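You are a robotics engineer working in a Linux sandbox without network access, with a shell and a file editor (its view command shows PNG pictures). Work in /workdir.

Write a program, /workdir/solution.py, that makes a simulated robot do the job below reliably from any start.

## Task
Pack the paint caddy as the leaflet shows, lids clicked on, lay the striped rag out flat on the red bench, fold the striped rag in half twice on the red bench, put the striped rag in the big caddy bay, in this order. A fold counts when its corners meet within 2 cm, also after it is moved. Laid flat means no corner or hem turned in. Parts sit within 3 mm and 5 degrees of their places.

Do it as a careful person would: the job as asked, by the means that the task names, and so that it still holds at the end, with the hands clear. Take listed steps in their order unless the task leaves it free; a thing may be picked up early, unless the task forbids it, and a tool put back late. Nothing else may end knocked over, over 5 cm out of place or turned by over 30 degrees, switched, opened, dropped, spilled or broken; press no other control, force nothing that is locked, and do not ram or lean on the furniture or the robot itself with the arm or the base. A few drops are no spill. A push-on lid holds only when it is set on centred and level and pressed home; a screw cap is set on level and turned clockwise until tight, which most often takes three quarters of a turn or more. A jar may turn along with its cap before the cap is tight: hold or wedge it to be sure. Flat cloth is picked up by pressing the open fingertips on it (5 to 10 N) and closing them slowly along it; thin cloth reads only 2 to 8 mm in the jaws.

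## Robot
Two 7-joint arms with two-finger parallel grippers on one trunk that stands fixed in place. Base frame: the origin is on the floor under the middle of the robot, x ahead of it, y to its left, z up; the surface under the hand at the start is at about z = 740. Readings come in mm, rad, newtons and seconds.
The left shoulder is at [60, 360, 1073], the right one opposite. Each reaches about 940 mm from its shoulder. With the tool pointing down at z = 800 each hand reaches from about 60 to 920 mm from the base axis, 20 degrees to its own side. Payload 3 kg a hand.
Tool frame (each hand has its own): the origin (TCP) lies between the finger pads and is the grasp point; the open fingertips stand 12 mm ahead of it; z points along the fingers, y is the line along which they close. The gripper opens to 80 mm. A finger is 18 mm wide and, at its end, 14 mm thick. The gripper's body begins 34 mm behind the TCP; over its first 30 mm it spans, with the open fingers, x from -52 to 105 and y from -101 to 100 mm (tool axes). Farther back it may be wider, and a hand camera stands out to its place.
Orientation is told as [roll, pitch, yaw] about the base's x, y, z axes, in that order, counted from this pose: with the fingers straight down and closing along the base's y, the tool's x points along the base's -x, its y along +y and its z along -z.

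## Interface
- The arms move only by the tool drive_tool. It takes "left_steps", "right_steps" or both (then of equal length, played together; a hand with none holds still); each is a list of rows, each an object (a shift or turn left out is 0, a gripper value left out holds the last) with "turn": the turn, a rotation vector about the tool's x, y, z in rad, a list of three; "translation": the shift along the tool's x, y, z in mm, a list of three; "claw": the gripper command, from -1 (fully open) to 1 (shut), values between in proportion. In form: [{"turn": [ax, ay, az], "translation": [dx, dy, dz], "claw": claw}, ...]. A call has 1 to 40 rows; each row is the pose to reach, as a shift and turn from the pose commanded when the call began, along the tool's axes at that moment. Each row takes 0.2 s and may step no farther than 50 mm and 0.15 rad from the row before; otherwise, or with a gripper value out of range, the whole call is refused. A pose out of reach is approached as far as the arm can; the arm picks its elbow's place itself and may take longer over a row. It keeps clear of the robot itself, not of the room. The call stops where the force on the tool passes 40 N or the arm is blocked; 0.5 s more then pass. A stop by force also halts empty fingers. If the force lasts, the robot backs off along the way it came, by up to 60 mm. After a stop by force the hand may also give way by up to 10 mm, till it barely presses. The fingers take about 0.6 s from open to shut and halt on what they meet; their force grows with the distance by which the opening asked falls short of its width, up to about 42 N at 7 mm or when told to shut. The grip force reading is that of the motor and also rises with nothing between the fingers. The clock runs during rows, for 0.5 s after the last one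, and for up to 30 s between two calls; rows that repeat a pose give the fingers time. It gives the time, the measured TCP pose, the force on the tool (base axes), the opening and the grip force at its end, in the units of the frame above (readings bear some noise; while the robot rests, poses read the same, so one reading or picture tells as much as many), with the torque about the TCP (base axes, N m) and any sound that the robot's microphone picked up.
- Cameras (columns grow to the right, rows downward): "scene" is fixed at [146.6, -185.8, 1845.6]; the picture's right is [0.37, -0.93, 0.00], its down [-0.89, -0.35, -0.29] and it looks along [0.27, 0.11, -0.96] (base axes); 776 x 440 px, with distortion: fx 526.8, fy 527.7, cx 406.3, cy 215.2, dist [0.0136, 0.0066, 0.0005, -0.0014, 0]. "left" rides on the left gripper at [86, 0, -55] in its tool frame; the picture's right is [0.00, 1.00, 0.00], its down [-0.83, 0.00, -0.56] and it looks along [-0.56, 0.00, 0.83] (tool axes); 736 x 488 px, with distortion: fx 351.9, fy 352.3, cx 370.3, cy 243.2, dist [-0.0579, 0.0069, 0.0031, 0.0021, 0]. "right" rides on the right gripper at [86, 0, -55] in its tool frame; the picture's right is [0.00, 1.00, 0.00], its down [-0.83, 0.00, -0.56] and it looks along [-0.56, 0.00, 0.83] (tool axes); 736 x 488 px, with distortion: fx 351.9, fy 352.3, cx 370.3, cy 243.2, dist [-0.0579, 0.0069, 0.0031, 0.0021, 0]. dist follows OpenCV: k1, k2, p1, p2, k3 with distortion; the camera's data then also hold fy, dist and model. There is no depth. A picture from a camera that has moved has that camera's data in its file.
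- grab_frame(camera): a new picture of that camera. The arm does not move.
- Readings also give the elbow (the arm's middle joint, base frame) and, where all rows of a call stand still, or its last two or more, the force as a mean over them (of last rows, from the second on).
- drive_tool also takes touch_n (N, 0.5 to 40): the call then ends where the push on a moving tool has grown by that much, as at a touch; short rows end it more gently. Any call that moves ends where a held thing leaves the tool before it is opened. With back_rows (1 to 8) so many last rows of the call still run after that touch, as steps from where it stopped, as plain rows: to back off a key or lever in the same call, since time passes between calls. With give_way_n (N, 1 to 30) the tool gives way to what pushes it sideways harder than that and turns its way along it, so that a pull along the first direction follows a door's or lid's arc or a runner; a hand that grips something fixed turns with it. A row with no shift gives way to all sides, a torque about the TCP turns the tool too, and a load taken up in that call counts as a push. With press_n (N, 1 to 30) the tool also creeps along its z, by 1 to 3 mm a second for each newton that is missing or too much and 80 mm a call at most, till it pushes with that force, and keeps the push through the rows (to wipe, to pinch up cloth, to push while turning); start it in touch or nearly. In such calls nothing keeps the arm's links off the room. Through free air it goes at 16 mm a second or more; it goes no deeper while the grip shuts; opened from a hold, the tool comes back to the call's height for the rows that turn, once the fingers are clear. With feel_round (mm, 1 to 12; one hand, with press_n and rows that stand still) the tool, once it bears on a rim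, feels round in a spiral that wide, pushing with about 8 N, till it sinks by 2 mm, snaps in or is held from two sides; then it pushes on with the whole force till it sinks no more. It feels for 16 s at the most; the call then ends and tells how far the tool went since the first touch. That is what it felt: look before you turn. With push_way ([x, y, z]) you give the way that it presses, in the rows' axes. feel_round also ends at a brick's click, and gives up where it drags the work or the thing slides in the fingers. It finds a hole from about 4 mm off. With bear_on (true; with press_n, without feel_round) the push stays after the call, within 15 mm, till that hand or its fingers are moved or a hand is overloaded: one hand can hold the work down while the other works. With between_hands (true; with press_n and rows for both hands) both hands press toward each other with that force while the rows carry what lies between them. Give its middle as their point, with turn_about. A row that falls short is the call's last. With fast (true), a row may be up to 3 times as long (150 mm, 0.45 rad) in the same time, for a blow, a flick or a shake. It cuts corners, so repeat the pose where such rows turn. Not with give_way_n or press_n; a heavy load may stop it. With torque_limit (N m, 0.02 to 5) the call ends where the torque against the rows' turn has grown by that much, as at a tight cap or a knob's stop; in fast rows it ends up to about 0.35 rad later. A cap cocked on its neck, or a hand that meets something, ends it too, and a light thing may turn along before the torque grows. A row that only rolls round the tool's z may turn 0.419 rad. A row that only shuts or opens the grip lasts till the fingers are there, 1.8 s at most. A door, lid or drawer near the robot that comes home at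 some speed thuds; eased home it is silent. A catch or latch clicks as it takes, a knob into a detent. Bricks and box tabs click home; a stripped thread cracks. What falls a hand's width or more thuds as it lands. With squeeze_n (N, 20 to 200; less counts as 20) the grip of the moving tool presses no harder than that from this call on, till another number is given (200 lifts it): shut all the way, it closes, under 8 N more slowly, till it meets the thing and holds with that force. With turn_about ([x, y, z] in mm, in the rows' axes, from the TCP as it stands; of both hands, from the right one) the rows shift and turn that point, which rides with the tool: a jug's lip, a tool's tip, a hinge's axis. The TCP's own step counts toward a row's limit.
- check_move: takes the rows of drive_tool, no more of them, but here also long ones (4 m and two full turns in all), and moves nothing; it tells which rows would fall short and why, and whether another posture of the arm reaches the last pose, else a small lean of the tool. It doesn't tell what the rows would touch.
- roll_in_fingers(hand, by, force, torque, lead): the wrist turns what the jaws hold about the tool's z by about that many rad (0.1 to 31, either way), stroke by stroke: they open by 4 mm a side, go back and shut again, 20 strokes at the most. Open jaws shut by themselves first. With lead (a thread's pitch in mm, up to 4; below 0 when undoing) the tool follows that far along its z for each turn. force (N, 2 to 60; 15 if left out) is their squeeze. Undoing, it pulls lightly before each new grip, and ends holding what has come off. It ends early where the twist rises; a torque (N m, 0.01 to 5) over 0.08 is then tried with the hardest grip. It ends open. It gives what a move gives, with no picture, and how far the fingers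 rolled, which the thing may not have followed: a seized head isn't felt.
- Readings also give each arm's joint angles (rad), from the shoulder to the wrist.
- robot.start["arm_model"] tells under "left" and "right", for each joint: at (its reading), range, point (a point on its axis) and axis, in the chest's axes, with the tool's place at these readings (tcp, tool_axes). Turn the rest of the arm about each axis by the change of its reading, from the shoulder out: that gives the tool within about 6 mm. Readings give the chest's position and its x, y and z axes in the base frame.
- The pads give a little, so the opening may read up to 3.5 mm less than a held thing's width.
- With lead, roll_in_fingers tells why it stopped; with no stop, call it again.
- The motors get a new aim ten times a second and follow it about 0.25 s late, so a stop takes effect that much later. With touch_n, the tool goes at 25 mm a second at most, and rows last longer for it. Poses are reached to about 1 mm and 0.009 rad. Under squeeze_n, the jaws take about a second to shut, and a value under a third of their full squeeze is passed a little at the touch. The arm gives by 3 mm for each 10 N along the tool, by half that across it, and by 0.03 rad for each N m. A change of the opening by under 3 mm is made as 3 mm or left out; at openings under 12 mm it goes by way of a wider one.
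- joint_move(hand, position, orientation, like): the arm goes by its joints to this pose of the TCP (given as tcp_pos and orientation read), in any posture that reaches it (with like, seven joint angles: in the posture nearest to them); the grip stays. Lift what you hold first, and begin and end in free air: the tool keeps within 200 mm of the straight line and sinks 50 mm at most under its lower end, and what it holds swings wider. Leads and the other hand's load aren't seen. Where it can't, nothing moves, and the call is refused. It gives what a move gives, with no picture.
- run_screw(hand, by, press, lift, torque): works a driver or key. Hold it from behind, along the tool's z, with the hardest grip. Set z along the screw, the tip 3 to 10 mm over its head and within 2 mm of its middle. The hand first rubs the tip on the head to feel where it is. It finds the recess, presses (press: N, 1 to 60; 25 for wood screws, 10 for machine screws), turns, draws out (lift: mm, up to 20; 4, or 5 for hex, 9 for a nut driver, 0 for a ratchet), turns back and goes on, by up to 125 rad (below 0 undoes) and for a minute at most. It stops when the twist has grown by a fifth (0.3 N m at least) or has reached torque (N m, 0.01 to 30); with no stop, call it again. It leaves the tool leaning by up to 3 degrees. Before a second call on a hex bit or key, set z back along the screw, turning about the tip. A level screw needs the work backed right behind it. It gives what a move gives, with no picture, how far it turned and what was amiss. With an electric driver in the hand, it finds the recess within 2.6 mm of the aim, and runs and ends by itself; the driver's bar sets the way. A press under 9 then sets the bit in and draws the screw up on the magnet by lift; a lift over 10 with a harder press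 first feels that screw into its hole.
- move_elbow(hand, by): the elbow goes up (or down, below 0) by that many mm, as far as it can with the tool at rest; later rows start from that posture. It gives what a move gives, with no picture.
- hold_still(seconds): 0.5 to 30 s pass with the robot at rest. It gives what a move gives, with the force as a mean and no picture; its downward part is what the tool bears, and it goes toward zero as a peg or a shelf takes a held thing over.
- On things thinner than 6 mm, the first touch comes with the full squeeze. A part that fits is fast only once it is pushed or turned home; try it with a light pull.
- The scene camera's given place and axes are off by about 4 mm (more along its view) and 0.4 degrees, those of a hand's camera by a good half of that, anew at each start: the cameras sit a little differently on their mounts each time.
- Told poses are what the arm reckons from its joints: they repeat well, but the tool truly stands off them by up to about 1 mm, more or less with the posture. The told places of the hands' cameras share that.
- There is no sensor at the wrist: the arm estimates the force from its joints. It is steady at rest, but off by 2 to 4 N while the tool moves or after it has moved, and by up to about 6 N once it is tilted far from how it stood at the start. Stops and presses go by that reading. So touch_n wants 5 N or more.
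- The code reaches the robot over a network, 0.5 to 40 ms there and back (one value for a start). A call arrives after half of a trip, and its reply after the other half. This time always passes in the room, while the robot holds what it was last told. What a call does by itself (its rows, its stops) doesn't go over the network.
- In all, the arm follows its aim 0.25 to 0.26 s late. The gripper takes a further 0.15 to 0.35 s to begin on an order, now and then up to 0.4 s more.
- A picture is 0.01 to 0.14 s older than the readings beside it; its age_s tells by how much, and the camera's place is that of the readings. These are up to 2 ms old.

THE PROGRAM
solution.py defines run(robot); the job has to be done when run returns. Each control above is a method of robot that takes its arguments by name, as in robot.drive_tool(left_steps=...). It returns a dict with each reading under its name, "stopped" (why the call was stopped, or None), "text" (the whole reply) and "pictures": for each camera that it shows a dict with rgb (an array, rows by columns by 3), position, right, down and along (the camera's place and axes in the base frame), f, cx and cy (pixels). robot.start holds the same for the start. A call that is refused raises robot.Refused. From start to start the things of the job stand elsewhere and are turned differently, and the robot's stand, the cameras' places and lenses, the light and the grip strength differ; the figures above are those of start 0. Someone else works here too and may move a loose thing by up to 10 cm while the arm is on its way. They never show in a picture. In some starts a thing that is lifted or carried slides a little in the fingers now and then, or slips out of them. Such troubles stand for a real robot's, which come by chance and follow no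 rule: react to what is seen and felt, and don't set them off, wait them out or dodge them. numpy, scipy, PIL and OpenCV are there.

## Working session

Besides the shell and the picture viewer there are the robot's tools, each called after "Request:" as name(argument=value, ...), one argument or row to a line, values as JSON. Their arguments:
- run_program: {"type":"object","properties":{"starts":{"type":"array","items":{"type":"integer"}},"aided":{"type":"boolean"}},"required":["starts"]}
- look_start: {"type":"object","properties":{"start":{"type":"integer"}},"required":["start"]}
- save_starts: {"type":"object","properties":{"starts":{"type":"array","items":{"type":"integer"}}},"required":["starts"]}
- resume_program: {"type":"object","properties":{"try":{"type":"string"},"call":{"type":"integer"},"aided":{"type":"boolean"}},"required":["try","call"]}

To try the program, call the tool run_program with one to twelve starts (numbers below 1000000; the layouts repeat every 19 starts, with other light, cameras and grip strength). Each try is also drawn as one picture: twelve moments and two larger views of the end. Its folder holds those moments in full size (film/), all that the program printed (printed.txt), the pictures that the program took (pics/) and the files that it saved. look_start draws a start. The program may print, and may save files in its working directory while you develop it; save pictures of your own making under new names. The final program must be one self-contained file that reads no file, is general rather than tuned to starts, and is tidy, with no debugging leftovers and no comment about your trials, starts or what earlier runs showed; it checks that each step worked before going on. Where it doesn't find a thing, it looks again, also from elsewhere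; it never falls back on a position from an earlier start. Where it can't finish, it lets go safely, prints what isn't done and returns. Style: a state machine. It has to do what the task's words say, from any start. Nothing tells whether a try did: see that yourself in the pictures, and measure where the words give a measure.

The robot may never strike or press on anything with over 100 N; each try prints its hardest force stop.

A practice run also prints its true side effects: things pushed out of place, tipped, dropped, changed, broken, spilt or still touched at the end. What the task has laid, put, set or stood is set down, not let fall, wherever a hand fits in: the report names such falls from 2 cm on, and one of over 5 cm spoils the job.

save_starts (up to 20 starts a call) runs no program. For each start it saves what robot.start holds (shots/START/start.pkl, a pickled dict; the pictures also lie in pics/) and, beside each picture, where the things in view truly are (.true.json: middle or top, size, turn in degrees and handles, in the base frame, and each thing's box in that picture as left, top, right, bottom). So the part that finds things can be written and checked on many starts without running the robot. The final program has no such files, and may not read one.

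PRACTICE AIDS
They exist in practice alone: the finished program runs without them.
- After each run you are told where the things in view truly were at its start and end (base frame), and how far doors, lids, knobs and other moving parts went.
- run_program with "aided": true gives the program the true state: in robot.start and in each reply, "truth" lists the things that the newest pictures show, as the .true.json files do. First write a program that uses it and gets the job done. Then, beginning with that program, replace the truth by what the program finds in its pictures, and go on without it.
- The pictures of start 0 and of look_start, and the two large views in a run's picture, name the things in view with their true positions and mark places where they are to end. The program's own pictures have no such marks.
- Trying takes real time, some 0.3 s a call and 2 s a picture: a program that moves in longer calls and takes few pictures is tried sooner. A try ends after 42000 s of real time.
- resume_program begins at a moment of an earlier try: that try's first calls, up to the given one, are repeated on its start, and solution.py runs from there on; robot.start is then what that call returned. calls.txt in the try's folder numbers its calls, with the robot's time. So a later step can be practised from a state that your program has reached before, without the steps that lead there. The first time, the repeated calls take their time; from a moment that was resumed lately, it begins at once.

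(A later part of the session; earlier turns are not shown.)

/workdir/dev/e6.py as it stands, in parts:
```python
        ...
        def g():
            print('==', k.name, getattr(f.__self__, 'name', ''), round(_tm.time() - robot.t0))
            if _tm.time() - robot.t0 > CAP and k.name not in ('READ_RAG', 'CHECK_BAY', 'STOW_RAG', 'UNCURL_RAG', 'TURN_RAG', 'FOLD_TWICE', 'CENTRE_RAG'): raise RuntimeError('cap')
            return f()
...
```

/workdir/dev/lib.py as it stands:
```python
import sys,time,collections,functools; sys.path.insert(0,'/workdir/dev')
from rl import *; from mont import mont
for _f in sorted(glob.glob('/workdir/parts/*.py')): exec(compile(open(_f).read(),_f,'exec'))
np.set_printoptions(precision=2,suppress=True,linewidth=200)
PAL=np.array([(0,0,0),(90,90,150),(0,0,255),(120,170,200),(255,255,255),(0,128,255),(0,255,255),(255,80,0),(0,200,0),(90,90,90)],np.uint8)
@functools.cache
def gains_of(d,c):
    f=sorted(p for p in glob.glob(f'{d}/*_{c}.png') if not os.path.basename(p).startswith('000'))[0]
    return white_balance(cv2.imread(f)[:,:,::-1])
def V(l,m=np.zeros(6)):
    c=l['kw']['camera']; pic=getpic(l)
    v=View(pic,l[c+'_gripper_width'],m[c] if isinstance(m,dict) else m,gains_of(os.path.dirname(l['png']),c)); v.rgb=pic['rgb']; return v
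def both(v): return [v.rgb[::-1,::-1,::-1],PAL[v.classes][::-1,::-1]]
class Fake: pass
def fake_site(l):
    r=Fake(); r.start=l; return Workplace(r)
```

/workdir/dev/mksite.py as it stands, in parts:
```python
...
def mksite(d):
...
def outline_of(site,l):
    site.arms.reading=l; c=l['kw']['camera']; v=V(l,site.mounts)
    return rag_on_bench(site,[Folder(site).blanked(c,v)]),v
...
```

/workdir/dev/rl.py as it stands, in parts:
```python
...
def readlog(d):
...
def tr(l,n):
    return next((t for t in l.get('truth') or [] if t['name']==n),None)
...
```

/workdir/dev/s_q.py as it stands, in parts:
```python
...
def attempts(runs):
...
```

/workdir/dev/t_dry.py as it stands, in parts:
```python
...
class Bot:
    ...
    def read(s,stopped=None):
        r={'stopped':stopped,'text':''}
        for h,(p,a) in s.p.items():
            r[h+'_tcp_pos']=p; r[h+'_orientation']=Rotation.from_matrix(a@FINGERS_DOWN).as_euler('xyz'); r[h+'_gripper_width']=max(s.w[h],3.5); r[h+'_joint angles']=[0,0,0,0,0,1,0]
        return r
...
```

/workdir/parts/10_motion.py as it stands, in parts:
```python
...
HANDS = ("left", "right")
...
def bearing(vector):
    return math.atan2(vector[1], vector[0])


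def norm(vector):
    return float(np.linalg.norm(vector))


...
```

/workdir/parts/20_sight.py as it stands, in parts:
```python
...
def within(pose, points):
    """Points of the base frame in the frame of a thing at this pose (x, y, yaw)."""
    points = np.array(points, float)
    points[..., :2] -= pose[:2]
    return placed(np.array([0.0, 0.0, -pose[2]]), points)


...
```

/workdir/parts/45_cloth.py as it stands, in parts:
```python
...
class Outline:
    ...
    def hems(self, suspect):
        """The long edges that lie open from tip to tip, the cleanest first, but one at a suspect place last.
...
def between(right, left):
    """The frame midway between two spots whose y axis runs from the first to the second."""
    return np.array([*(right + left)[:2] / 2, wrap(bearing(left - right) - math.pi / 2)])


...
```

View /workdir/view/sp0.png

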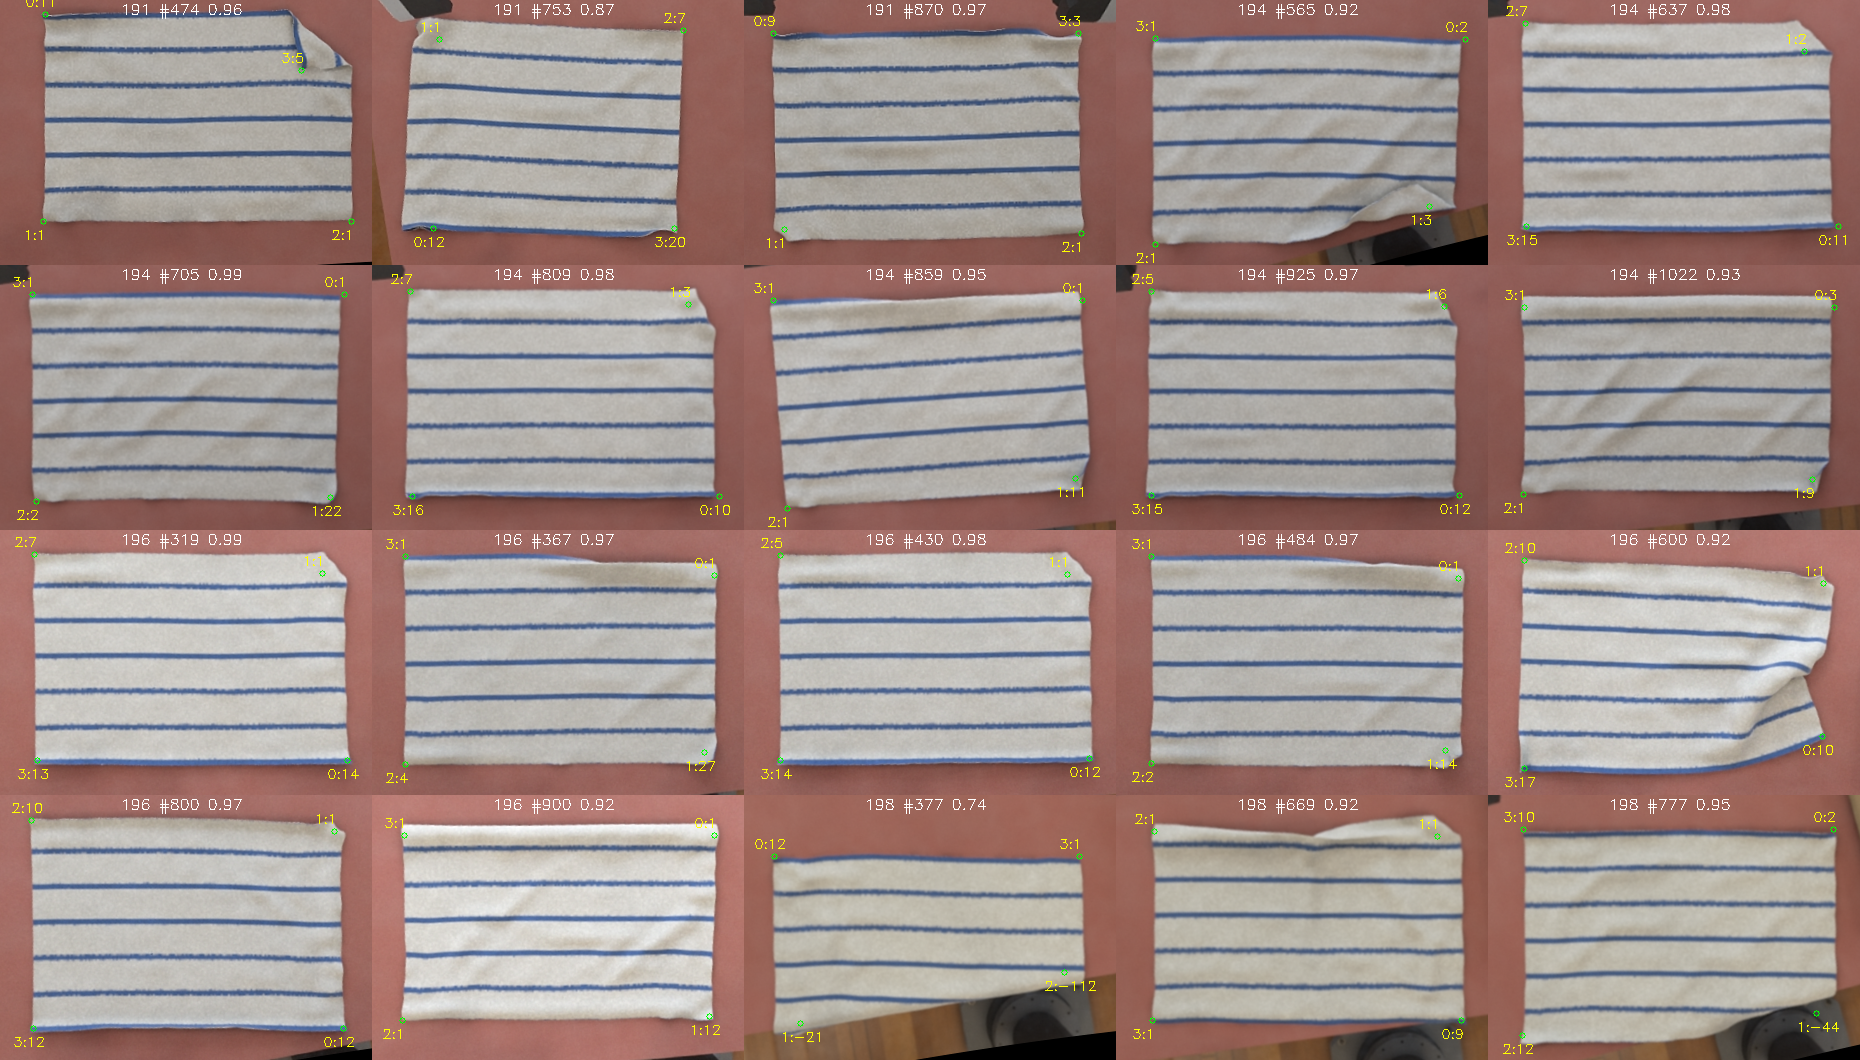

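```bash
cd /workdir/dev; cat > s_spread.py <<'E'
from lib import *
import re,ast
def spreads(runs):
  out=[]
  for run in runs:
    for d in sorted(glob.glob(f'/workdir/data/{run}_start*')):
      L={l['n']:l for l in readlog(d)}; T=open(d+'/printed.txt').read().split('\n'); s=d.split('start')[1]; n=0; A=None; prev=''; cur=''; cycle=0; lastheld=None
      for line in T:
        m=re.match(r'\s+#(\d+) ',line)
        if m:
            n=int(m.group(1))
            if L.get(n,{}).get('call')=='grab_frame': lastpic=n
        if line.startswith('=='):
            cur=line.split()[1]
            if cur in('SPREAD_RAG','HANG_RAG','FOLD_ONCE','RECOVER') and A: A['ok']=cur=='FOLD_ONCE'; out+=[A]*(len(A['states'])>0); A=None
            if cur=='FOLD_ONCE': cycle+=1
            if cur=='SPREAD_RAG': A=dict(run=run,s=s,n=n,prev=prev,cycle=cycle,states=[],quads=[])
            if cur in('SPREAD_RAG','SPAN_RAG','FOLD_ONCE'): prev=cur
        if A and line.startswith('RAG over'):
            l=L[n]; fr=between(np.array(l['right_tcp_pos']),np.array(l['left_tcp_pos'])); t=tr(l,'striped rag'); A['way']=-int(np.sign(within(fr,np.array(t['centre'],float))[0])); A['fr']=fr
            c=np.array(t['own_corners'],float); A['held']=[int(np.linalg.norm(c-l[h+'_tcp_pos'],axis=1).argmin()) for h in HANDS]; A['w']=[l[h+'_gripper_width'] for h in HANDS]
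        if A and 'fr' in A and line.startswith('QUAD'):
            t=tr(L[lastpic],'striped rag')
            if t: A['states'].append((np.array(t['own_corners'],float),t['lies_open'])); A['quads'].append(line); A['last']=lastpic
  return out
def describe(c):
    # inward deficits of each corner against the best rigid rectangle
    a,b=c[1]-c[0],c[3]-c[0]; face=int(np.sign(a[0]*b[1]-a[1]*b[0]))
    R=np.array([(-1,-1),(1,-1),(1,1),(-1,1)])*(144,213*face)
    best=min((least_squares(lambda f:(within(f,c[:,:2])-R).ravel(),[*c[:,:2].mean(0),bearing(c[1]+c[2]-c[0]-c[3])],loss='cauchy',f_scale=4) for _ in (0,)),key=lambda r:r.cost)
    return face,-(within(best.x,c[:,:2])-R)*np.sign(R),c[:,2]-740
if __name__=='__main__':
  S=spreads(sys.argv[1:]); res=collections.defaultdict(list)
  for A in S:
    face,d,z=describe(A['states'][-1][0]); A['face']=face
    key=('first' if A['prev']!='SPREAD_RAG' else 're',tuple(sorted(A['held'])),face); res[key].append(A['ok'])
    if os.environ.get('V'): print(A['s'],A['last'],A['cycle'],A['prev'][:4],'held',A['held'],'face',f'{face:2d}','way',f"{A['way']:2d}",'OK' if A['ok'] else '--',A['states'][-1][1],' | '.join(f'{x:3.0f} {y:3.0f} z{h:2.0f}' for (x,y),h in zip(d,z)))
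  for k,v in sorted(res.items()): print(k,sum(v),len(v))
E
V=1 python3 s_spread.py 061 | cut -c1-140; python3 s_spread.py 059;  python3 s_spread.py 042 041
```

```text
190 348 0 SPAN held [1, 2] face -1 way  1 OK 0.97  -0  -5 z 1 |   3   2 z15 |  -1  -3 z10 |   1   9 z 2
191 286 0 SPAN held [0, 3] face  1 way  1 -- 0.8  57   0 z25 |  32  56 z 1 |  37   0 z 1 |   1  48 z 9
191 313 0 SPRE held [1, 2] face -1 way  1 -- 0.69 133  -0 z 8 |  41   5 z 3 |  -0   1 z 2 | 122  16 z 7
191 340 0 SPRE held [0, 3] face  1 way  1 -- 0.7 195   8 z15 |   0  -0 z 3 |   0   0 z 1 | 124  15 z 3
191 367 0 SPRE held [1, 2] face -1 way  1 -- 0.75 103  -0 z 1 |  36  13 z 2 |  -0   0 z 8 | 121   1 z 4
191 474 0 SPAN held [0, 3] face  1 way  1 -- 0.96  -1  -0 z11 |  -1  -2 z 1 |   0  -3 z 1 |  77  67 z 5
191 523 0 SPRE held [1, 2] face -1 way  1 -- 0.98  -0  -2 z 1 |   1  -0 z11 |  -1  -6 z11 |  61  48 z 1
191 755 0 SPAN held [0, 3] face -1 way -1 -- 0.87  -1  87 z12 |  24  87 z 1 |   0  -2 z 7 |  10   3 z20
191 872 0 SPRE held [0, 3] face  1 way  1 -- 0.97   0  -1 z 9 |  13   9 z 1 |   1   0 z 1 |   7   0 z 3
191 929 0 SPRE held [0, 3] face -1 way -1 OK 0.97   1  -2 z 5 |   1  -0 z16 |   1  -0 z 9 |  10  -1 z12
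193 1006 0 SPAN held [1, 2] face  1 way -1 OK 0.98  -4  -2 z 1 |   0   2 z 1 |  -2  -7 z 3 |   0   2 z 1
194 351 0 SPAN held [3, 0] face  1 way -1 OK 0.97   0  -1 z 6 |   3   1 z 1 |  -1  -8 z 2 |   0   8 z12
194 476 1 SPAN held [3, 0] face  1 way -1 -- 0.81  46   1 z 3 | 103  36 z 1 |  21   1 z12 |   1  24 z17
194 569 1 SPRE held [2, 1] face -1 way -1 -- 0.92  -0  -6 z 2 |  54  44 z 3 |  -1  -0 z 1 |  -0  -1 z 1
194 639 1 SPRE held [3, 0] face  1 way -1 -- 0.98   0 -10 z11 |  43  35 z 2 |   2  -0 z 7 |   2  -1 z15
194 707 1 SPRE held [2, 1] face -1 way -1 -- 0.99   2  -9 z 1 |   2  13 z22 |  -1   2 z 2 |  -1  -2 z 1
194 811 1 SPAN held [3, 0] face  1 way -1 -- 0.98  -0  -4 z10 |  21  39 z 3 |   0  -1 z 7 |   1  -1 z16
194 859 1 SPRE held [2, 1] face -1 way -1 -- 0.95  25  -5 z 1 |  16  21 z11 |  -2   0 z 1 |  -1  -2 z 1
194 927 1 SPRE held [3, 0] face  1 way -1 -- 0.97   0  -4 z12 |  23  16 z 6 |   1   0 z 5 |   2  -2 z15
194 1022 1 SPRE held [2, 1] face -1 way -1 -- 0.93   1  -2 z 3 |  44  15 z 9 |   1   8 z 1 |  26  -5 z 1
194 1064 1 SPRE held [3, 0] face  1 way -1 -- 0.81  -1  -1 z 3 |  71  22 z11 |  92  -5 z 1 |   2   4 z 4
194 1092 1 SPRE held [2, 1] face -1 way -1 -- 0.8   0   2 z 5 |  92  21 z12 |  97   0 z 3 |   0   5 z 1
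194 1120 1 SPRE held [3, 0] face  1 way -1 -- 0.8   0   1 z 3 |  92  15 z 8 | 100   8 z 2 |  -0   0 z 8
194 1149 1 SPRE held [2, 1] face -1 way -1 -- 0.8  99  -1 z 6 |   1  14 z 2 |  -1  -1 z 3 |  97   1 z 1
196 319 0 SPAN held [3, 0] face  1 way -1 -- 0.99  -1  -8 z14 |  28  25 z 1 |  -1  -2 z 7 |   1   1 z13
196 367 0 SPRE held [2, 1] face -1 way -1 -- 0.97   1  -1 z 1 |  38   0 z27 |  -1   9 z 4 |  -2  -6 z 1
196 430 0 SPRE held [3, 0] face  1 way -1 -- 0.98   0  -5 z12 |  30  24 z 1 |   0   0 z 5 |   0  -2 z14
196 484 0 SPRE held [2, 1] face -1 way -1 -- 0.97  28  -2 z 1 |  20  15 z14 |  -1   1 z 2 |  -1  -1 z 1
196 600 0 SPAN held [2, 1] face  1 way  1 -- 0.92  59   0 z10 |  15   7 z 1 |  -2   1 z10 |  -1  11 z17
196 671 0 SPRE held [3, 0] face -1 way  1 -- 0.97   1  -6 z 1 |  33  19 z 1 |  -3   1 z 1 |  -4  -3 z 1
196 800 0 SPAN held [3, 0] face  1 way -1 -- 0.97  -1  -8 z12 |  14   3 z 1 |  -3  -1 z10 |   0   2 z12
196 900 0 SPRE held [2, 1] face -1 way -1 -- 0.92  15  -1 z 1 |  20  -2 z12 |   1  -1 z 1 |  29  -7 z 1
196 970 0 SPRE held [3, 0] face  1 way -1 OK 0.97   1   0 z12 |   2  -0 z 1 |  -1  -6 z 6 |   0   2 z16
198 381 0 SPAN held [1, 2] face  1 way -1 -- 0.74  61   1 z12 |   1  70 z-21 | 124  -1 z-112 |   1   3 z 1
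198 431 0 SPRE held [0, 3] face -1 way -1 OK 0.98  -1  -4 z 3 |   1   2 z20 |  -3  -2 z 7 |   0   2 z11
198 564 1 SPAN held [2, 1] face -1 way -1 -- 0.74  91   9 z 3 |  74   1 z12 |  50   2 z 6 |   0   1 z13
198 673 1 SPRE held [3, 0] face  1 way -1 -- 0.92   1  -2 z 9 |  28  18 z 1 |   1  13 z 1 |  24  -4 z 1
198 781 1 SPRE held [2, 1] face -1 way -1 -- 0.95  -0  -8 z 2 |  30  15 z-44 |  -1  -1 z12 |   0  -0 z10
198 859 1 SPRE held [3, 0] face  1 way -1 -- 0.99  -0  -9 z 9 |   9   4 z 1 |  -6  -1 z 1 |  -0   1 z 2
198 997 1 SPAN held [0, 3] face -1 way -1 -- 0.98  -1  -2 z 4 |   3   4 z18 |  -2  -2 z 5 |   1   3 z12
198 1084 1 SPRE held [1, 2] face  1 way -1 -- 0.99   0  -9 z 5 |  10   7 z 1 |  -1  -0 z 2 |   1   1 z 1
198 1134 1 SPRE held [0, 3] face -1 way -1 OK 0.98  -1  -7 z 5 |   3   3 z17 |  -1  -3 z 4 |   6   3 z15
200 586 0 SPRE held [0, 2] face  1 way  1 -- 0.36   0 114 z 6 | 260 134 z 1 |   0   0 z10 | 192 112 z 4
200 615 0 SPRE held [0, 2] face  1 way  1 -- 0.25   0 110 z29 | 261 125 z 3 |   0   0 z28 | 182 106 z18
200 782 0 SPAN held [0, 3] face -1 way -1 -- 0.76  50  71 z-150 | 129   1 z18 |   3  47 z 9 |   2   1 z 1
200 922 0 SPRE held [1, 2] face  1 way -1 OK 0.98  -3  -8 z10 |  -1   1 z 1 |  -1  -1 z 3 |   0   0 z 5
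202 275 0 SPAN held [1, 2] face  1 way -1 OK 0.99  -4  -9 z 1 |  -0   1 z 1 |   0  -2 z13 |   5   1 z 1
203 395 0 SPAN held [2, 1] face -1 way -1 OK 0.98  -5  -2 z 4 |   0   8 z 1 |  -1 -10 z 4 |   1   2 z 7
203 537 1 SPAN held [0, 3] face -1 way -1 -- 0.99  -1  -1 z10 |  -2  -3 z 1 |   2  -1 z10 |   1  -4 z-5
203 583 1 SPRE held [1, 2] face  1 way -1 OK 0.99  -2  -6 z 1 |  -1  -2 z11 |  -4  -5 z 1 |  -3  -2 z 1
205 363 0 SPAN held [2, 1] face -1 way -1 OK 0.99   1  -2 z 3 |   1  -2 z 3 |  -2  -2 z 1 |  -3  -4 z 1
205 554 1 SPAN held [1, 2] face  1 way -1 -- 0.95  -1  -1 z 6 |  -2  13 z 1 |  38   4 z-34 |  -0  -4 z12
205 608 1 SPRE held [0, 3] face -1 way -1 OK 0.98  -2  -7 z 5 |  -1  -1 z11 |  -0  -3 z 1 |   0  -1 z 5
207 408 0 SPAN held [2, 1] face -1 way -1 -- 0.85   1  -3 z 8 |  23   1 z-32 | 106   1 z 2 |   0  -3 z 1
207 454 0 SPRE held [3, 0] face  1 way -1 OK 1.0  -1  -4 z 1 |  -1  -1 z 8 |  -1  -4 z 5 |  -1  -1 z12
207 615 1 SPAN held [1, 2] face  1 way -1 -- 0.96   1  -2 z 8 |   0  12 z 7 |  37   2 z-52 |   0  -4 z12
207 661 1 SPRE held [0, 3] face -1 way -1 OK 0.99  -1  -4 z 9 |  -1  -3 z 8 |  -2  -4 z 7 |  -2  -3 z 1
208 438 0 SPAN held [0, 3] face -1 way -1 -- 0.93  -1  -0 z 5 |  21   0 z 6 |  -2  -5 z 5 |  -0   3 z11
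208 500 0 SPRE held [1, 2] face  1 way -1 OK 0.98  -4  -5 z 5 |  -2   2 z 1 |  -2   1 z 2 |  -2  -2 z 1
('first', (0, 3), -1) 0 5
('first', (0, 3), 1) 1 7
('first', (1, 2), -1) 3 5
('first', (1, 2), 1) 2 6
('re', (0, 2), 1) 0 2
('re', (0, 3), -1) 5 6
('re', (0, 3), 1) 2 11
('re', (1, 2), -1) 0 13
('re', (1, 2), 1) 3 4
('first', (0, 3), -1) 5 13
('first', (0, 3), 1) 3 12
('first', (1, 2), -1) 1 10
('first', (1, 2), 1) 1 10
('re', (0, 3), -1) 5 10
('re', (0, 3), 1) 4 13
('re', (1, 2), -1) 5 15
('re', (1, 2), 1) 6 11
('first', (0, 2), -1) 0 2
('first', (0, 3), -1) 3 20
('first', (0, 3), 1) 3 18
('first', (1, 2), -1) 3 17
('first', (1, 2), 1) 0 15
('first', (1, 3), -1) 0 1
('re', (0, 3), -1) 11 29
('re', (0, 3), 1) 7 22
('re', (1, 2), -1) 9 21
('re', (1, 2), 1) 13 23
```

```bash
cd /workdir/dev
cat > s_wing.py <<'E'
from s_q import *
I=lambda a:' '.join('%3d'%v for v in np.ravel(a))
rows=[]
for A in attempts(sys.argv[1:]):
    if 'stroked1' not in A: continue
    o=A['order']; z=A['t0'][o][:,2]-740; c=A['stroked1']; g=A['gone1']; ov=A['over1']; m=A['mid1']; h=A['hands1']
    for name,top,bot,hand,sg in (('near',1,0,1,1),('far',2,3,0,-1)):
        e=(c[top]-c[bot]); rows.append((z[top],f"{A['run']} {A['s']}.{A['k']} {name:4} own{o[top]} zflat {z[top]:2.0f} over(rel hand) {I(ov[top]-h[hand])} gone {I(g[top]-g[bot])} end {I(e*(1,sg,1))} {'BAD' if np.hypot(*e[:2])>14 else ''}",np.hypot(*e[:2]),o[top]%2))
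rows.sort(key=lambda r:r[0])
if len(sys.argv)<4:
    for r in rows: print(r[1])
for lo,hi in((0,3),(3,8),(8,13),(13,40)):
    for odd in (0,1):
        v=[r[2] for r in rows if lo<=r[0]<hi and r[3]==odd]; print(lo,hi,'odd',odd,len(v),sum(x>14 for x in v),round(np.median(v),1) if v else '')
E
python3 s_wing.py 059 061; python3 s_wing.py 041 042 059 061
```

```text
059 171.1 near own2 zflat  1 over(rel hand)  13 -24 -10 gone   4  -2   3 end   4  -2   1 
059 171.2 near own3 zflat  1 over(rel hand)  -2 -18   2 gone   2  11   4 end  -8   8   2 
059 172.4 near own3 zflat  1 over(rel hand)   9 -31  -6 gone  13  -5  17 end   7  -5  10 
059 173.1 near own1 zflat  1 over(rel hand)   8 -28  -3 gone  55 -10   6 end  24  -6  16 BAD
059 173.1 far  own0 zflat  1 over(rel hand)  12  28  -9 gone  36  -8   4 end  -9  11  14 BAD
059 173.2 far  own2 zflat  1 over(rel hand)   7  29 -10 gone   5  -1  20 end   0   1  13 
059 176.2 far  own2 zflat  1 over(rel hand)  10  33 -10 gone  -1  -3   5 end  -4   4   1 
059 178.1 near own0 zflat  1 over(rel hand)   7 -32 -12 gone   4  -8  13 end   1  -6   9 
059 178.1 far  own1 zflat  1 over(rel hand)   9  25  -2 gone  17  -1  16 end   3   1  11 
059 178.3 far  own0 zflat  1 over(rel hand)   2  25  -2 gone  -1  -4   4 end  -8   5  -2 
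059 180.1 near own1 zflat  1 over(rel hand)  -8  -4  14 gone  54   7  29 end  -1  -6   0 
059 180.1 far  own0 zflat  1 over(rel hand)   4  33 -10 gone  32 -10  10 end -15  13  10 BAD
059 180.2 near own3 zflat  1 over(rel hand)   5 -27   4 gone  21  -9  19 end   8  -9  14 
059 180.2 far  own2 zflat  1 over(rel hand)   8  22 -10 gone   1  -6   7 end  -3   8   2 
059 182.1 near own1 zflat  1 over(rel hand)  10 -26  -8 gone  46  -1   5 end   7  -2  18 
059 185.2 far  own3 zflat  1 over(rel hand)  11  29  -5 gone  52   0   7 end  22  10  12 BAD
061 193.1 far  own3 zflat  1 over(rel hand)  14  24  -4 gone   9  -5  17 end   2   3  11 
061 194.1 far  own1 zflat  1 over(rel hand)   6  22   4 gone  -7  -5  15 end -12   1   9 
061 196.1 far  own1 zflat  1 over(rel hand)   8  13 -10 gone  17 -13  16 end   7  10  10 
061 202.1 far  own3 zflat  1 over(rel hand)  13  26  -5 gone  11   0  18 end   5   0  12 
061 203.1 near own1 zflat  1 over(rel hand)  20 -25  -4 gone  10  -1  16 end   9  -1  12 
061 203.2 near own2 zflat  1 over(rel hand)   9 -30 -13 gone  15   0  18 end   5   0  11 
061 203.2 far  own3 zflat  1 over(rel hand)  12  28  -2 gone  25  -8  26 end   5   3  15 
061 205.2 far  own2 zflat  1 over(rel hand)  11  29  -4 gone   0  -5   0 end  -2   5  -1 
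061 207.1 near own0 zflat  1 over(rel hand)  -3 -22   8 gone  42  -2   7 end -13   4  -1 
061 207.2 near own3 zflat  1 over(rel hand)  22 -24  -2 gone   4  -4  16 end   0  -4  14 
061 208.1 far  own3 zflat  1 over(rel hand)   9  29  -8 gone  12  -2  19 end   7   3  14 
059 172.3 near own0 zflat  2 over(rel hand)   2 -26  -4 gone   4  10  -5 end   2  10  -6 
059 183.1 far  own3 zflat  2 over(rel hand)  11  14   2 gone  -2 -22   8 end  -3  19   0 BAD
059 185.1 near own0 zflat  2 over(rel hand)   5 -26  -5 gone  53  -1   7 end  -1   5   1 
059 187.1 far  own0 zflat  2 over(rel hand)  14  32 -10 gone   0  -3   0 end   0   4  -1 
061 190.1 near own3 zflat  2 over(rel hand)  12 -26  -6 gone   9  -2  15 end   7  -2  10 
061 208.1 near own2 zflat  2 over(rel hand)   6 -34 -10 gone   1   0   8 end   2   0   4 
059 172.4 far  own2 zflat  3 over(rel hand)  14  32  -9 gone  -1  -3  15 end  -3   2   8 
059 174.1 near own2 zflat  3 over(rel hand)  16 -25  -6 gone   9   5  18 end   4   2  12 
059 189.2 far  own0 zflat  3 over(rel hand)  10  35 -10 gone   2   0   1 end   2   0   2 
061 193.1 near own2 zflat  3 over(rel hand)   7 -11   4 gone   0  14   3 end  -3   2   5 
061 200.1 near own2 zflat  3 over(rel hand)  -4  -7   8 gone  -6   9  17 end -10  12   4 BAD
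061 205.1 near own1 zflat  3 over(rel hand)  18 -15 -12 gone   8   8  19 end   4   4  13 
061 205.1 far  own0 zflat  3 over(rel hand)   5  23  -7 gone  14 -11  29 end   1  11   9 
059 171.3 near own1 zflat  4 over(rel hand)  -1  -9   2 gone  65  21  13 end -18  10  -2 BAD
061 198.2 far  own2 zflat  4 over(rel hand)  -1  18   2 gone  -6  -7  -2 end  -5   5   1 
061 203.1 far  own0 zflat  4 over(rel hand)  17  27  -7 gone  -6  -4   6 end  -7   3   1 
059 189.1 far  own0 zflat  5 over(rel hand)   9  30 -10 gone  -3  -6   0 end  -5   5  -4 
059 189.2 near own1 zflat  5 over(rel hand)  -1 -16   1 gone   4   3   9 end  -3   1   5 
059 189.3 near own0 zflat  5 over(rel hand)  12 -26 -10 gone  20  -3  18 end   9  -5  12 
061 200.1 far  own3 zflat  5 over(rel hand)  16  18  -4 gone   5  -6  10 end   0   4   5 
061 205.2 near own3 zflat  5 over(rel hand)  21 -21  -1 gone   8   5  18 end   7   2  14 
059 182.1 far  own0 zflat  6 over(rel hand) -18  15   4 gone  -2 -27  21 end -23  19   0 BAD
061 194.1 near own0 zflat  6 over(rel hand)   5 -28  -8 gone  14  15  19 end -20  26   9 BAD
059 183.3 near own3 zflat  7 over(rel hand)   2 -27  -1 gone  -1   9  15 end  -4   2   5 
059 183.3 far  own2 zflat  7 over(rel hand)  16  27  -4 gone  -2 -10  16 end  -6   6   8 
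061 198.1 far  own2 zflat  7 over(rel hand)  14  28  -6 gone  -4  -8  11 end  -5   6   5 
061 207.2 far  own2 zflat  7 over(rel hand)   2  23  -1 gone  -8 -11  12 end -12  12  10 BAD
059 172.2 near own2 zflat  8 over(rel hand)  15 -24  -7 gone  10  -1  12 end   4  -4   8 
061 207.1 far  own1 zflat  8 over(rel hand)  -2  14   4 gone  35 -21  19 end  -5  15  17 BAD
059 171.2 far  own2 zflat  9 over(rel hand)   6  25   0 gone   3  -5  13 end  -2   3   7 
059 176.1 near own1 zflat  9 over(rel hand)  12 -19   2 gone  63  -4  13 end   9  -4  11 
059 183.1 near own2 zflat  9 over(rel hand) -17 -23   9 gone  -4   2   0 end -15  -1   0 BAD
061 191.1 far  own2 zflat  9 over(rel hand)  15  24  -6 gone  -3  -5   1 end  -3   5  -1 
059 176.1 far  own0 zflat 10 over(rel hand)  13  29  -6 gone  40  -2  -7 end   0   8   7 
059 178.3 near own1 zflat 10 over(rel hand)  -5 -18  10 gone   4   4   9 end   3   4   5 
059 182.2 near own2 zflat 10 over(rel hand)  14 -29  -6 gone   3  -2   2 end   2  -3   1 
059 182.2 far  own3 zflat 10 over(rel hand)   8  32  -6 gone  15   0  22 end   7  -2  14 
059 183.2 near own0 zflat 10 over(rel hand)   2 -20   0 gone  -2  -1  16 end  -4  -4   6 
059 185.2 near own2 zflat 10 over(rel hand)   1 -25  -1 gone  39   8  36 end  -4   4  10 
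061 190.1 far  own2 zflat 10 over(rel hand)  13  10  -1 gone  -5 -12   3 end  -9   8  -2 
059 171.3 far  own0 zflat 11 over(rel hand)  -1  14  14 gone   1 -18  33 end -16   2   6 BAD
059 172.1 near own2 zflat 11 over(rel hand)  15 -27  -8 gone   9  -3  14 end   0  -4   1 
059 172.1 far  own3 zflat 11 over(rel hand)  15  25  -4 gone   4  -6  12 end   1   5   7 
059 172.2 far  own3 zflat 11 over(rel hand)  15  33  -8 gone  11  -1  15 end   6   0  11 
059 178.2 near own2 zflat 11 over(rel hand)  -6   4  11 gone  -4  14   4 end  -7   1   0 
059 183.2 far  own1 zflat 11 over(rel hand)  15  27  -3 gone   5  -9  12 end  -1   8   6 
059 185.1 far  own1 zflat 11 over(rel hand)  13  28  -6 gone  50  -4   4 end   8  14  14 BAD
059 189.1 near own1 zflat 11 over(rel hand)  -4 -15   8 gone  14   1  -5 end  13  -1  -4 
061 198.1 near own3 zflat 11 over(rel hand)  16 -26   2 gone  11  -9   8 end  10  -8   1 
059 171.1 far  own3 zflat 12 over(rel hand)  12  30  -5 gone   3  -5  17 end  -4   5   8 
059 182.3 far  own3 zflat 12 over(rel hand)  13  29  -5 gone   2  -2  12 end   0   1   7 
061 191.1 near own3 zflat 12 over(rel hand)   7 -11   9 gone   3  23   5 end  -3   2   1 
061 196.1 near own0 zflat 12 over(rel hand)  13 -14   3 gone  -1  17  -9 end  -1  22 -11 BAD
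059 178.2 far  own3 zflat 13 over(rel hand)  -5  -1   9 gone  21 -31  39 end  -7  13   0 BAD
059 182.3 near own2 zflat 13 over(rel hand)  14 -23  -6 gone   4   0   9 end   0   0   4 
061 202.1 near own2 zflat 13 over(rel hand)  12 -28  -7 gone  -8   5  12 end  -8   3   0 
059 172.3 far  own1 zflat 15 over(rel hand)  13  25   5 gone  13   1  12 end  12  -4   4 
059 174.1 far  own3 zflat 15 over(rel hand)   3   9   9 gone   3 -24  -6 end  -8  28  -8 BAD
061 198.2 near own3 zflat 15 over(rel hand)  12 -22   5 gone   4   0   3 end   3  -2   0 
059 187.1 near own1 zflat 18 over(rel hand)  -7  -3  11 gone   9   0   2 end   9  -1   1 
059 176.2 near own3 zflat 19 over(rel hand)  14 -22   0 gone   8  -3   8 end   5  -4   1 
059 189.3 far  own1 zflat 23 over(rel hand)   9  26   3 gone  89 -54  16 end   3  14   7 BAD
059 173.2 near own3 zflat 25 over(rel hand) -16 -10   4 gone   7  11   3 end   6   2   2 
0 3 odd 0 15 2 5.7
0 3 odd 1 18 3 8.1
3 8 odd 0 15 4 7.8
3 8 odd 1 6 1 5.1
8 13 odd 0 13 3 5.8
8 13 odd 1 13 2 7.3
13 40 odd 0 2 0 4.3
13 40 odd 1 8 3 10.9
0 3 odd 0 34 7 6.9
0 3 odd 1 29 7 8.6
3 8 odd 0 32 7 7.6
3 8 odd 1 14 3 8.1
8 13 odd 0 25 6 7.1
8 13 odd 1 28 3 7.7
13 40 odd 0 7 1 6.4
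13 40 odd 1 27 10 9.5
```

```bash
cd /workdir/dev; cat > d_hems.py <<'E'
from mksite import *
from s_spread import spreads,describe
out=[]
for run in sys.argv[1:]:
    S=spreads([run])
    for d in sorted(glob.glob(f'/workdir/data/{run}_start*')):
        site,St=mksite(d); L={l['n']:l for _,l in St}
        for A in S:
            if A['s']!=d.split('start')[1] or A['ok'] or A['states'][-1][1]<0.6: continue
            l=L[A['last']]
            try: o,v=outline_of(site,l)
            except Setback: continue
            c=A['states'][-1][0]
            out.append(dict(name=f"{run} {A['s']} {A['last']}",o=o,c=c,held=A['held'],fr=A['fr'],open=A['states'][-1][1]))
            o.grain=o.grain.astype(np.complex64)
pickle.dump([dict(s,o=dict(s['o'].__dict__,grid=(s['o'].grid.origin,s['o'].grid.xy.shape))) for s in out],open('/workdir/data/hems.pkl','wb')); print(len(out))
E
grep -n "class Grid" -A22 ../parts/20_sight.py; (time python3 d_hems.py 059 061) > /tmp/dh.txt 2>&1 &
grep -nE "^(==|Setback)" ../data/061_start193/printed.txt | sed -n 1,40p
```

```text
135:class Grid:
136-    """Square cells over the bench; the first index runs along x, the second along y."""
137-
138-    def __init__(self, middle, reach, cell):
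139-        self.cell = cell
140-        self.half = int(math.ceil(reach / cell))
141-        self.origin = np.asarray(middle, float)[:2] - self.half * cell
142-        self.xy = self.origin + cell * np.moveaxis(np.indices((2 * self.half + 1,) * 2), 0, -1)
143-
144-    def level(self, z):
145-        return np.dstack([self.xy, np.full(self.xy.shape[:2], float(z))])
146-
147-    def read(self, cells, xy):
148-        index = np.round((np.asarray(xy)[..., :2] - self.origin) / self.cell).astype(int)
149-        index = index.clip(0, 2 * self.half)
150-        return cells[index[..., 0], index[..., 1]]
151-
152-
153-def placed(pose, points):
154-    """Points of a thing's own frame in the base frame, for its pose (x, y, yaw)."""
155-    points = np.array(points, float)
156-    cos, sin = heading(pose[2])
157-    points[..., :2] = points[..., :2] @ np.array([[cos, sin], [-sin, cos]]) + pose[:2]
1:== SURVEY None 0
20:== CHOOSE None 65
21:== PICK ('pot', 'yellow') 65
28:== SET_DOWN ('pot', 'yellow') 75
35:== PICK ('pot', 'yellow') 87
42:== SEAT_POT ('pot', 'yellow') 97
50:== CHOOSE ('pot', 'yellow') 109
51:== PICK ('pot', 'blue') 109
58:== SET_DOWN ('pot', 'blue') 119
65:== PICK ('pot', 'blue') 131
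72:== SEAT_POT ('pot', 'blue') 140
80:== CHOOSE ('pot', 'blue') 153
81:== PICK ('pot', 'green') 153
88:== SET_DOWN ('pot', 'green') 162
91:Setback in SET_DOWN: the move was stopped (stopped in row 5 (left hand): the held thing left the tool; the commanded pose is now the measured one)
92:== RECOVER ('pot', 'green') 165
94:== SURVEY ('pot', 'green') 166
101:== CHOOSE ('pot', 'green') 177
102:== SEARCH ('pot', 'green') 177
118:== PICK ('pot', 'green') 198
125:== SET_DOWN ('pot', 'green') 205
132:== PICK ('pot', 'green') 217
139:== SEAT_POT ('pot', 'green') 226
141:Setback in SEAT_POT: the move was stopped (stopped in row 5 (right hand): the held thing left the tool; the commanded pose is now the measured one)
142:== RECOVER ('pot', 'green') 228
144:== SURVEY ('pot', 'green') 229
151:== CHOOSE ('pot', 'green') 239
152:== SEARCH ('pot', 'green') 239
168:== PICK ('pot', 'green') 262
176:== SET_DOWN ('pot', 'green') 272
183:== PICK ('pot', 'green') 287
191:== SET_DOWN ('pot', 'green') 295
194:Setback in SET_DOWN: the move was stopped (stopped in row 5 (left hand): the held thing left the tool; the commanded pose is now the measured one)
195:== RECOVER ('pot', 'green') 298
197:== SURVEY ('pot', 'green') 299
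204:== CHOOSE ('pot', 'green') 310
205:== SEARCH ('pot', 'green') 310
221:== PICK ('pot', 'green') 330
230:Setback in PICK: the green pot is no longer where it was
231:== RECOVER ('pot', 'green') 346
```

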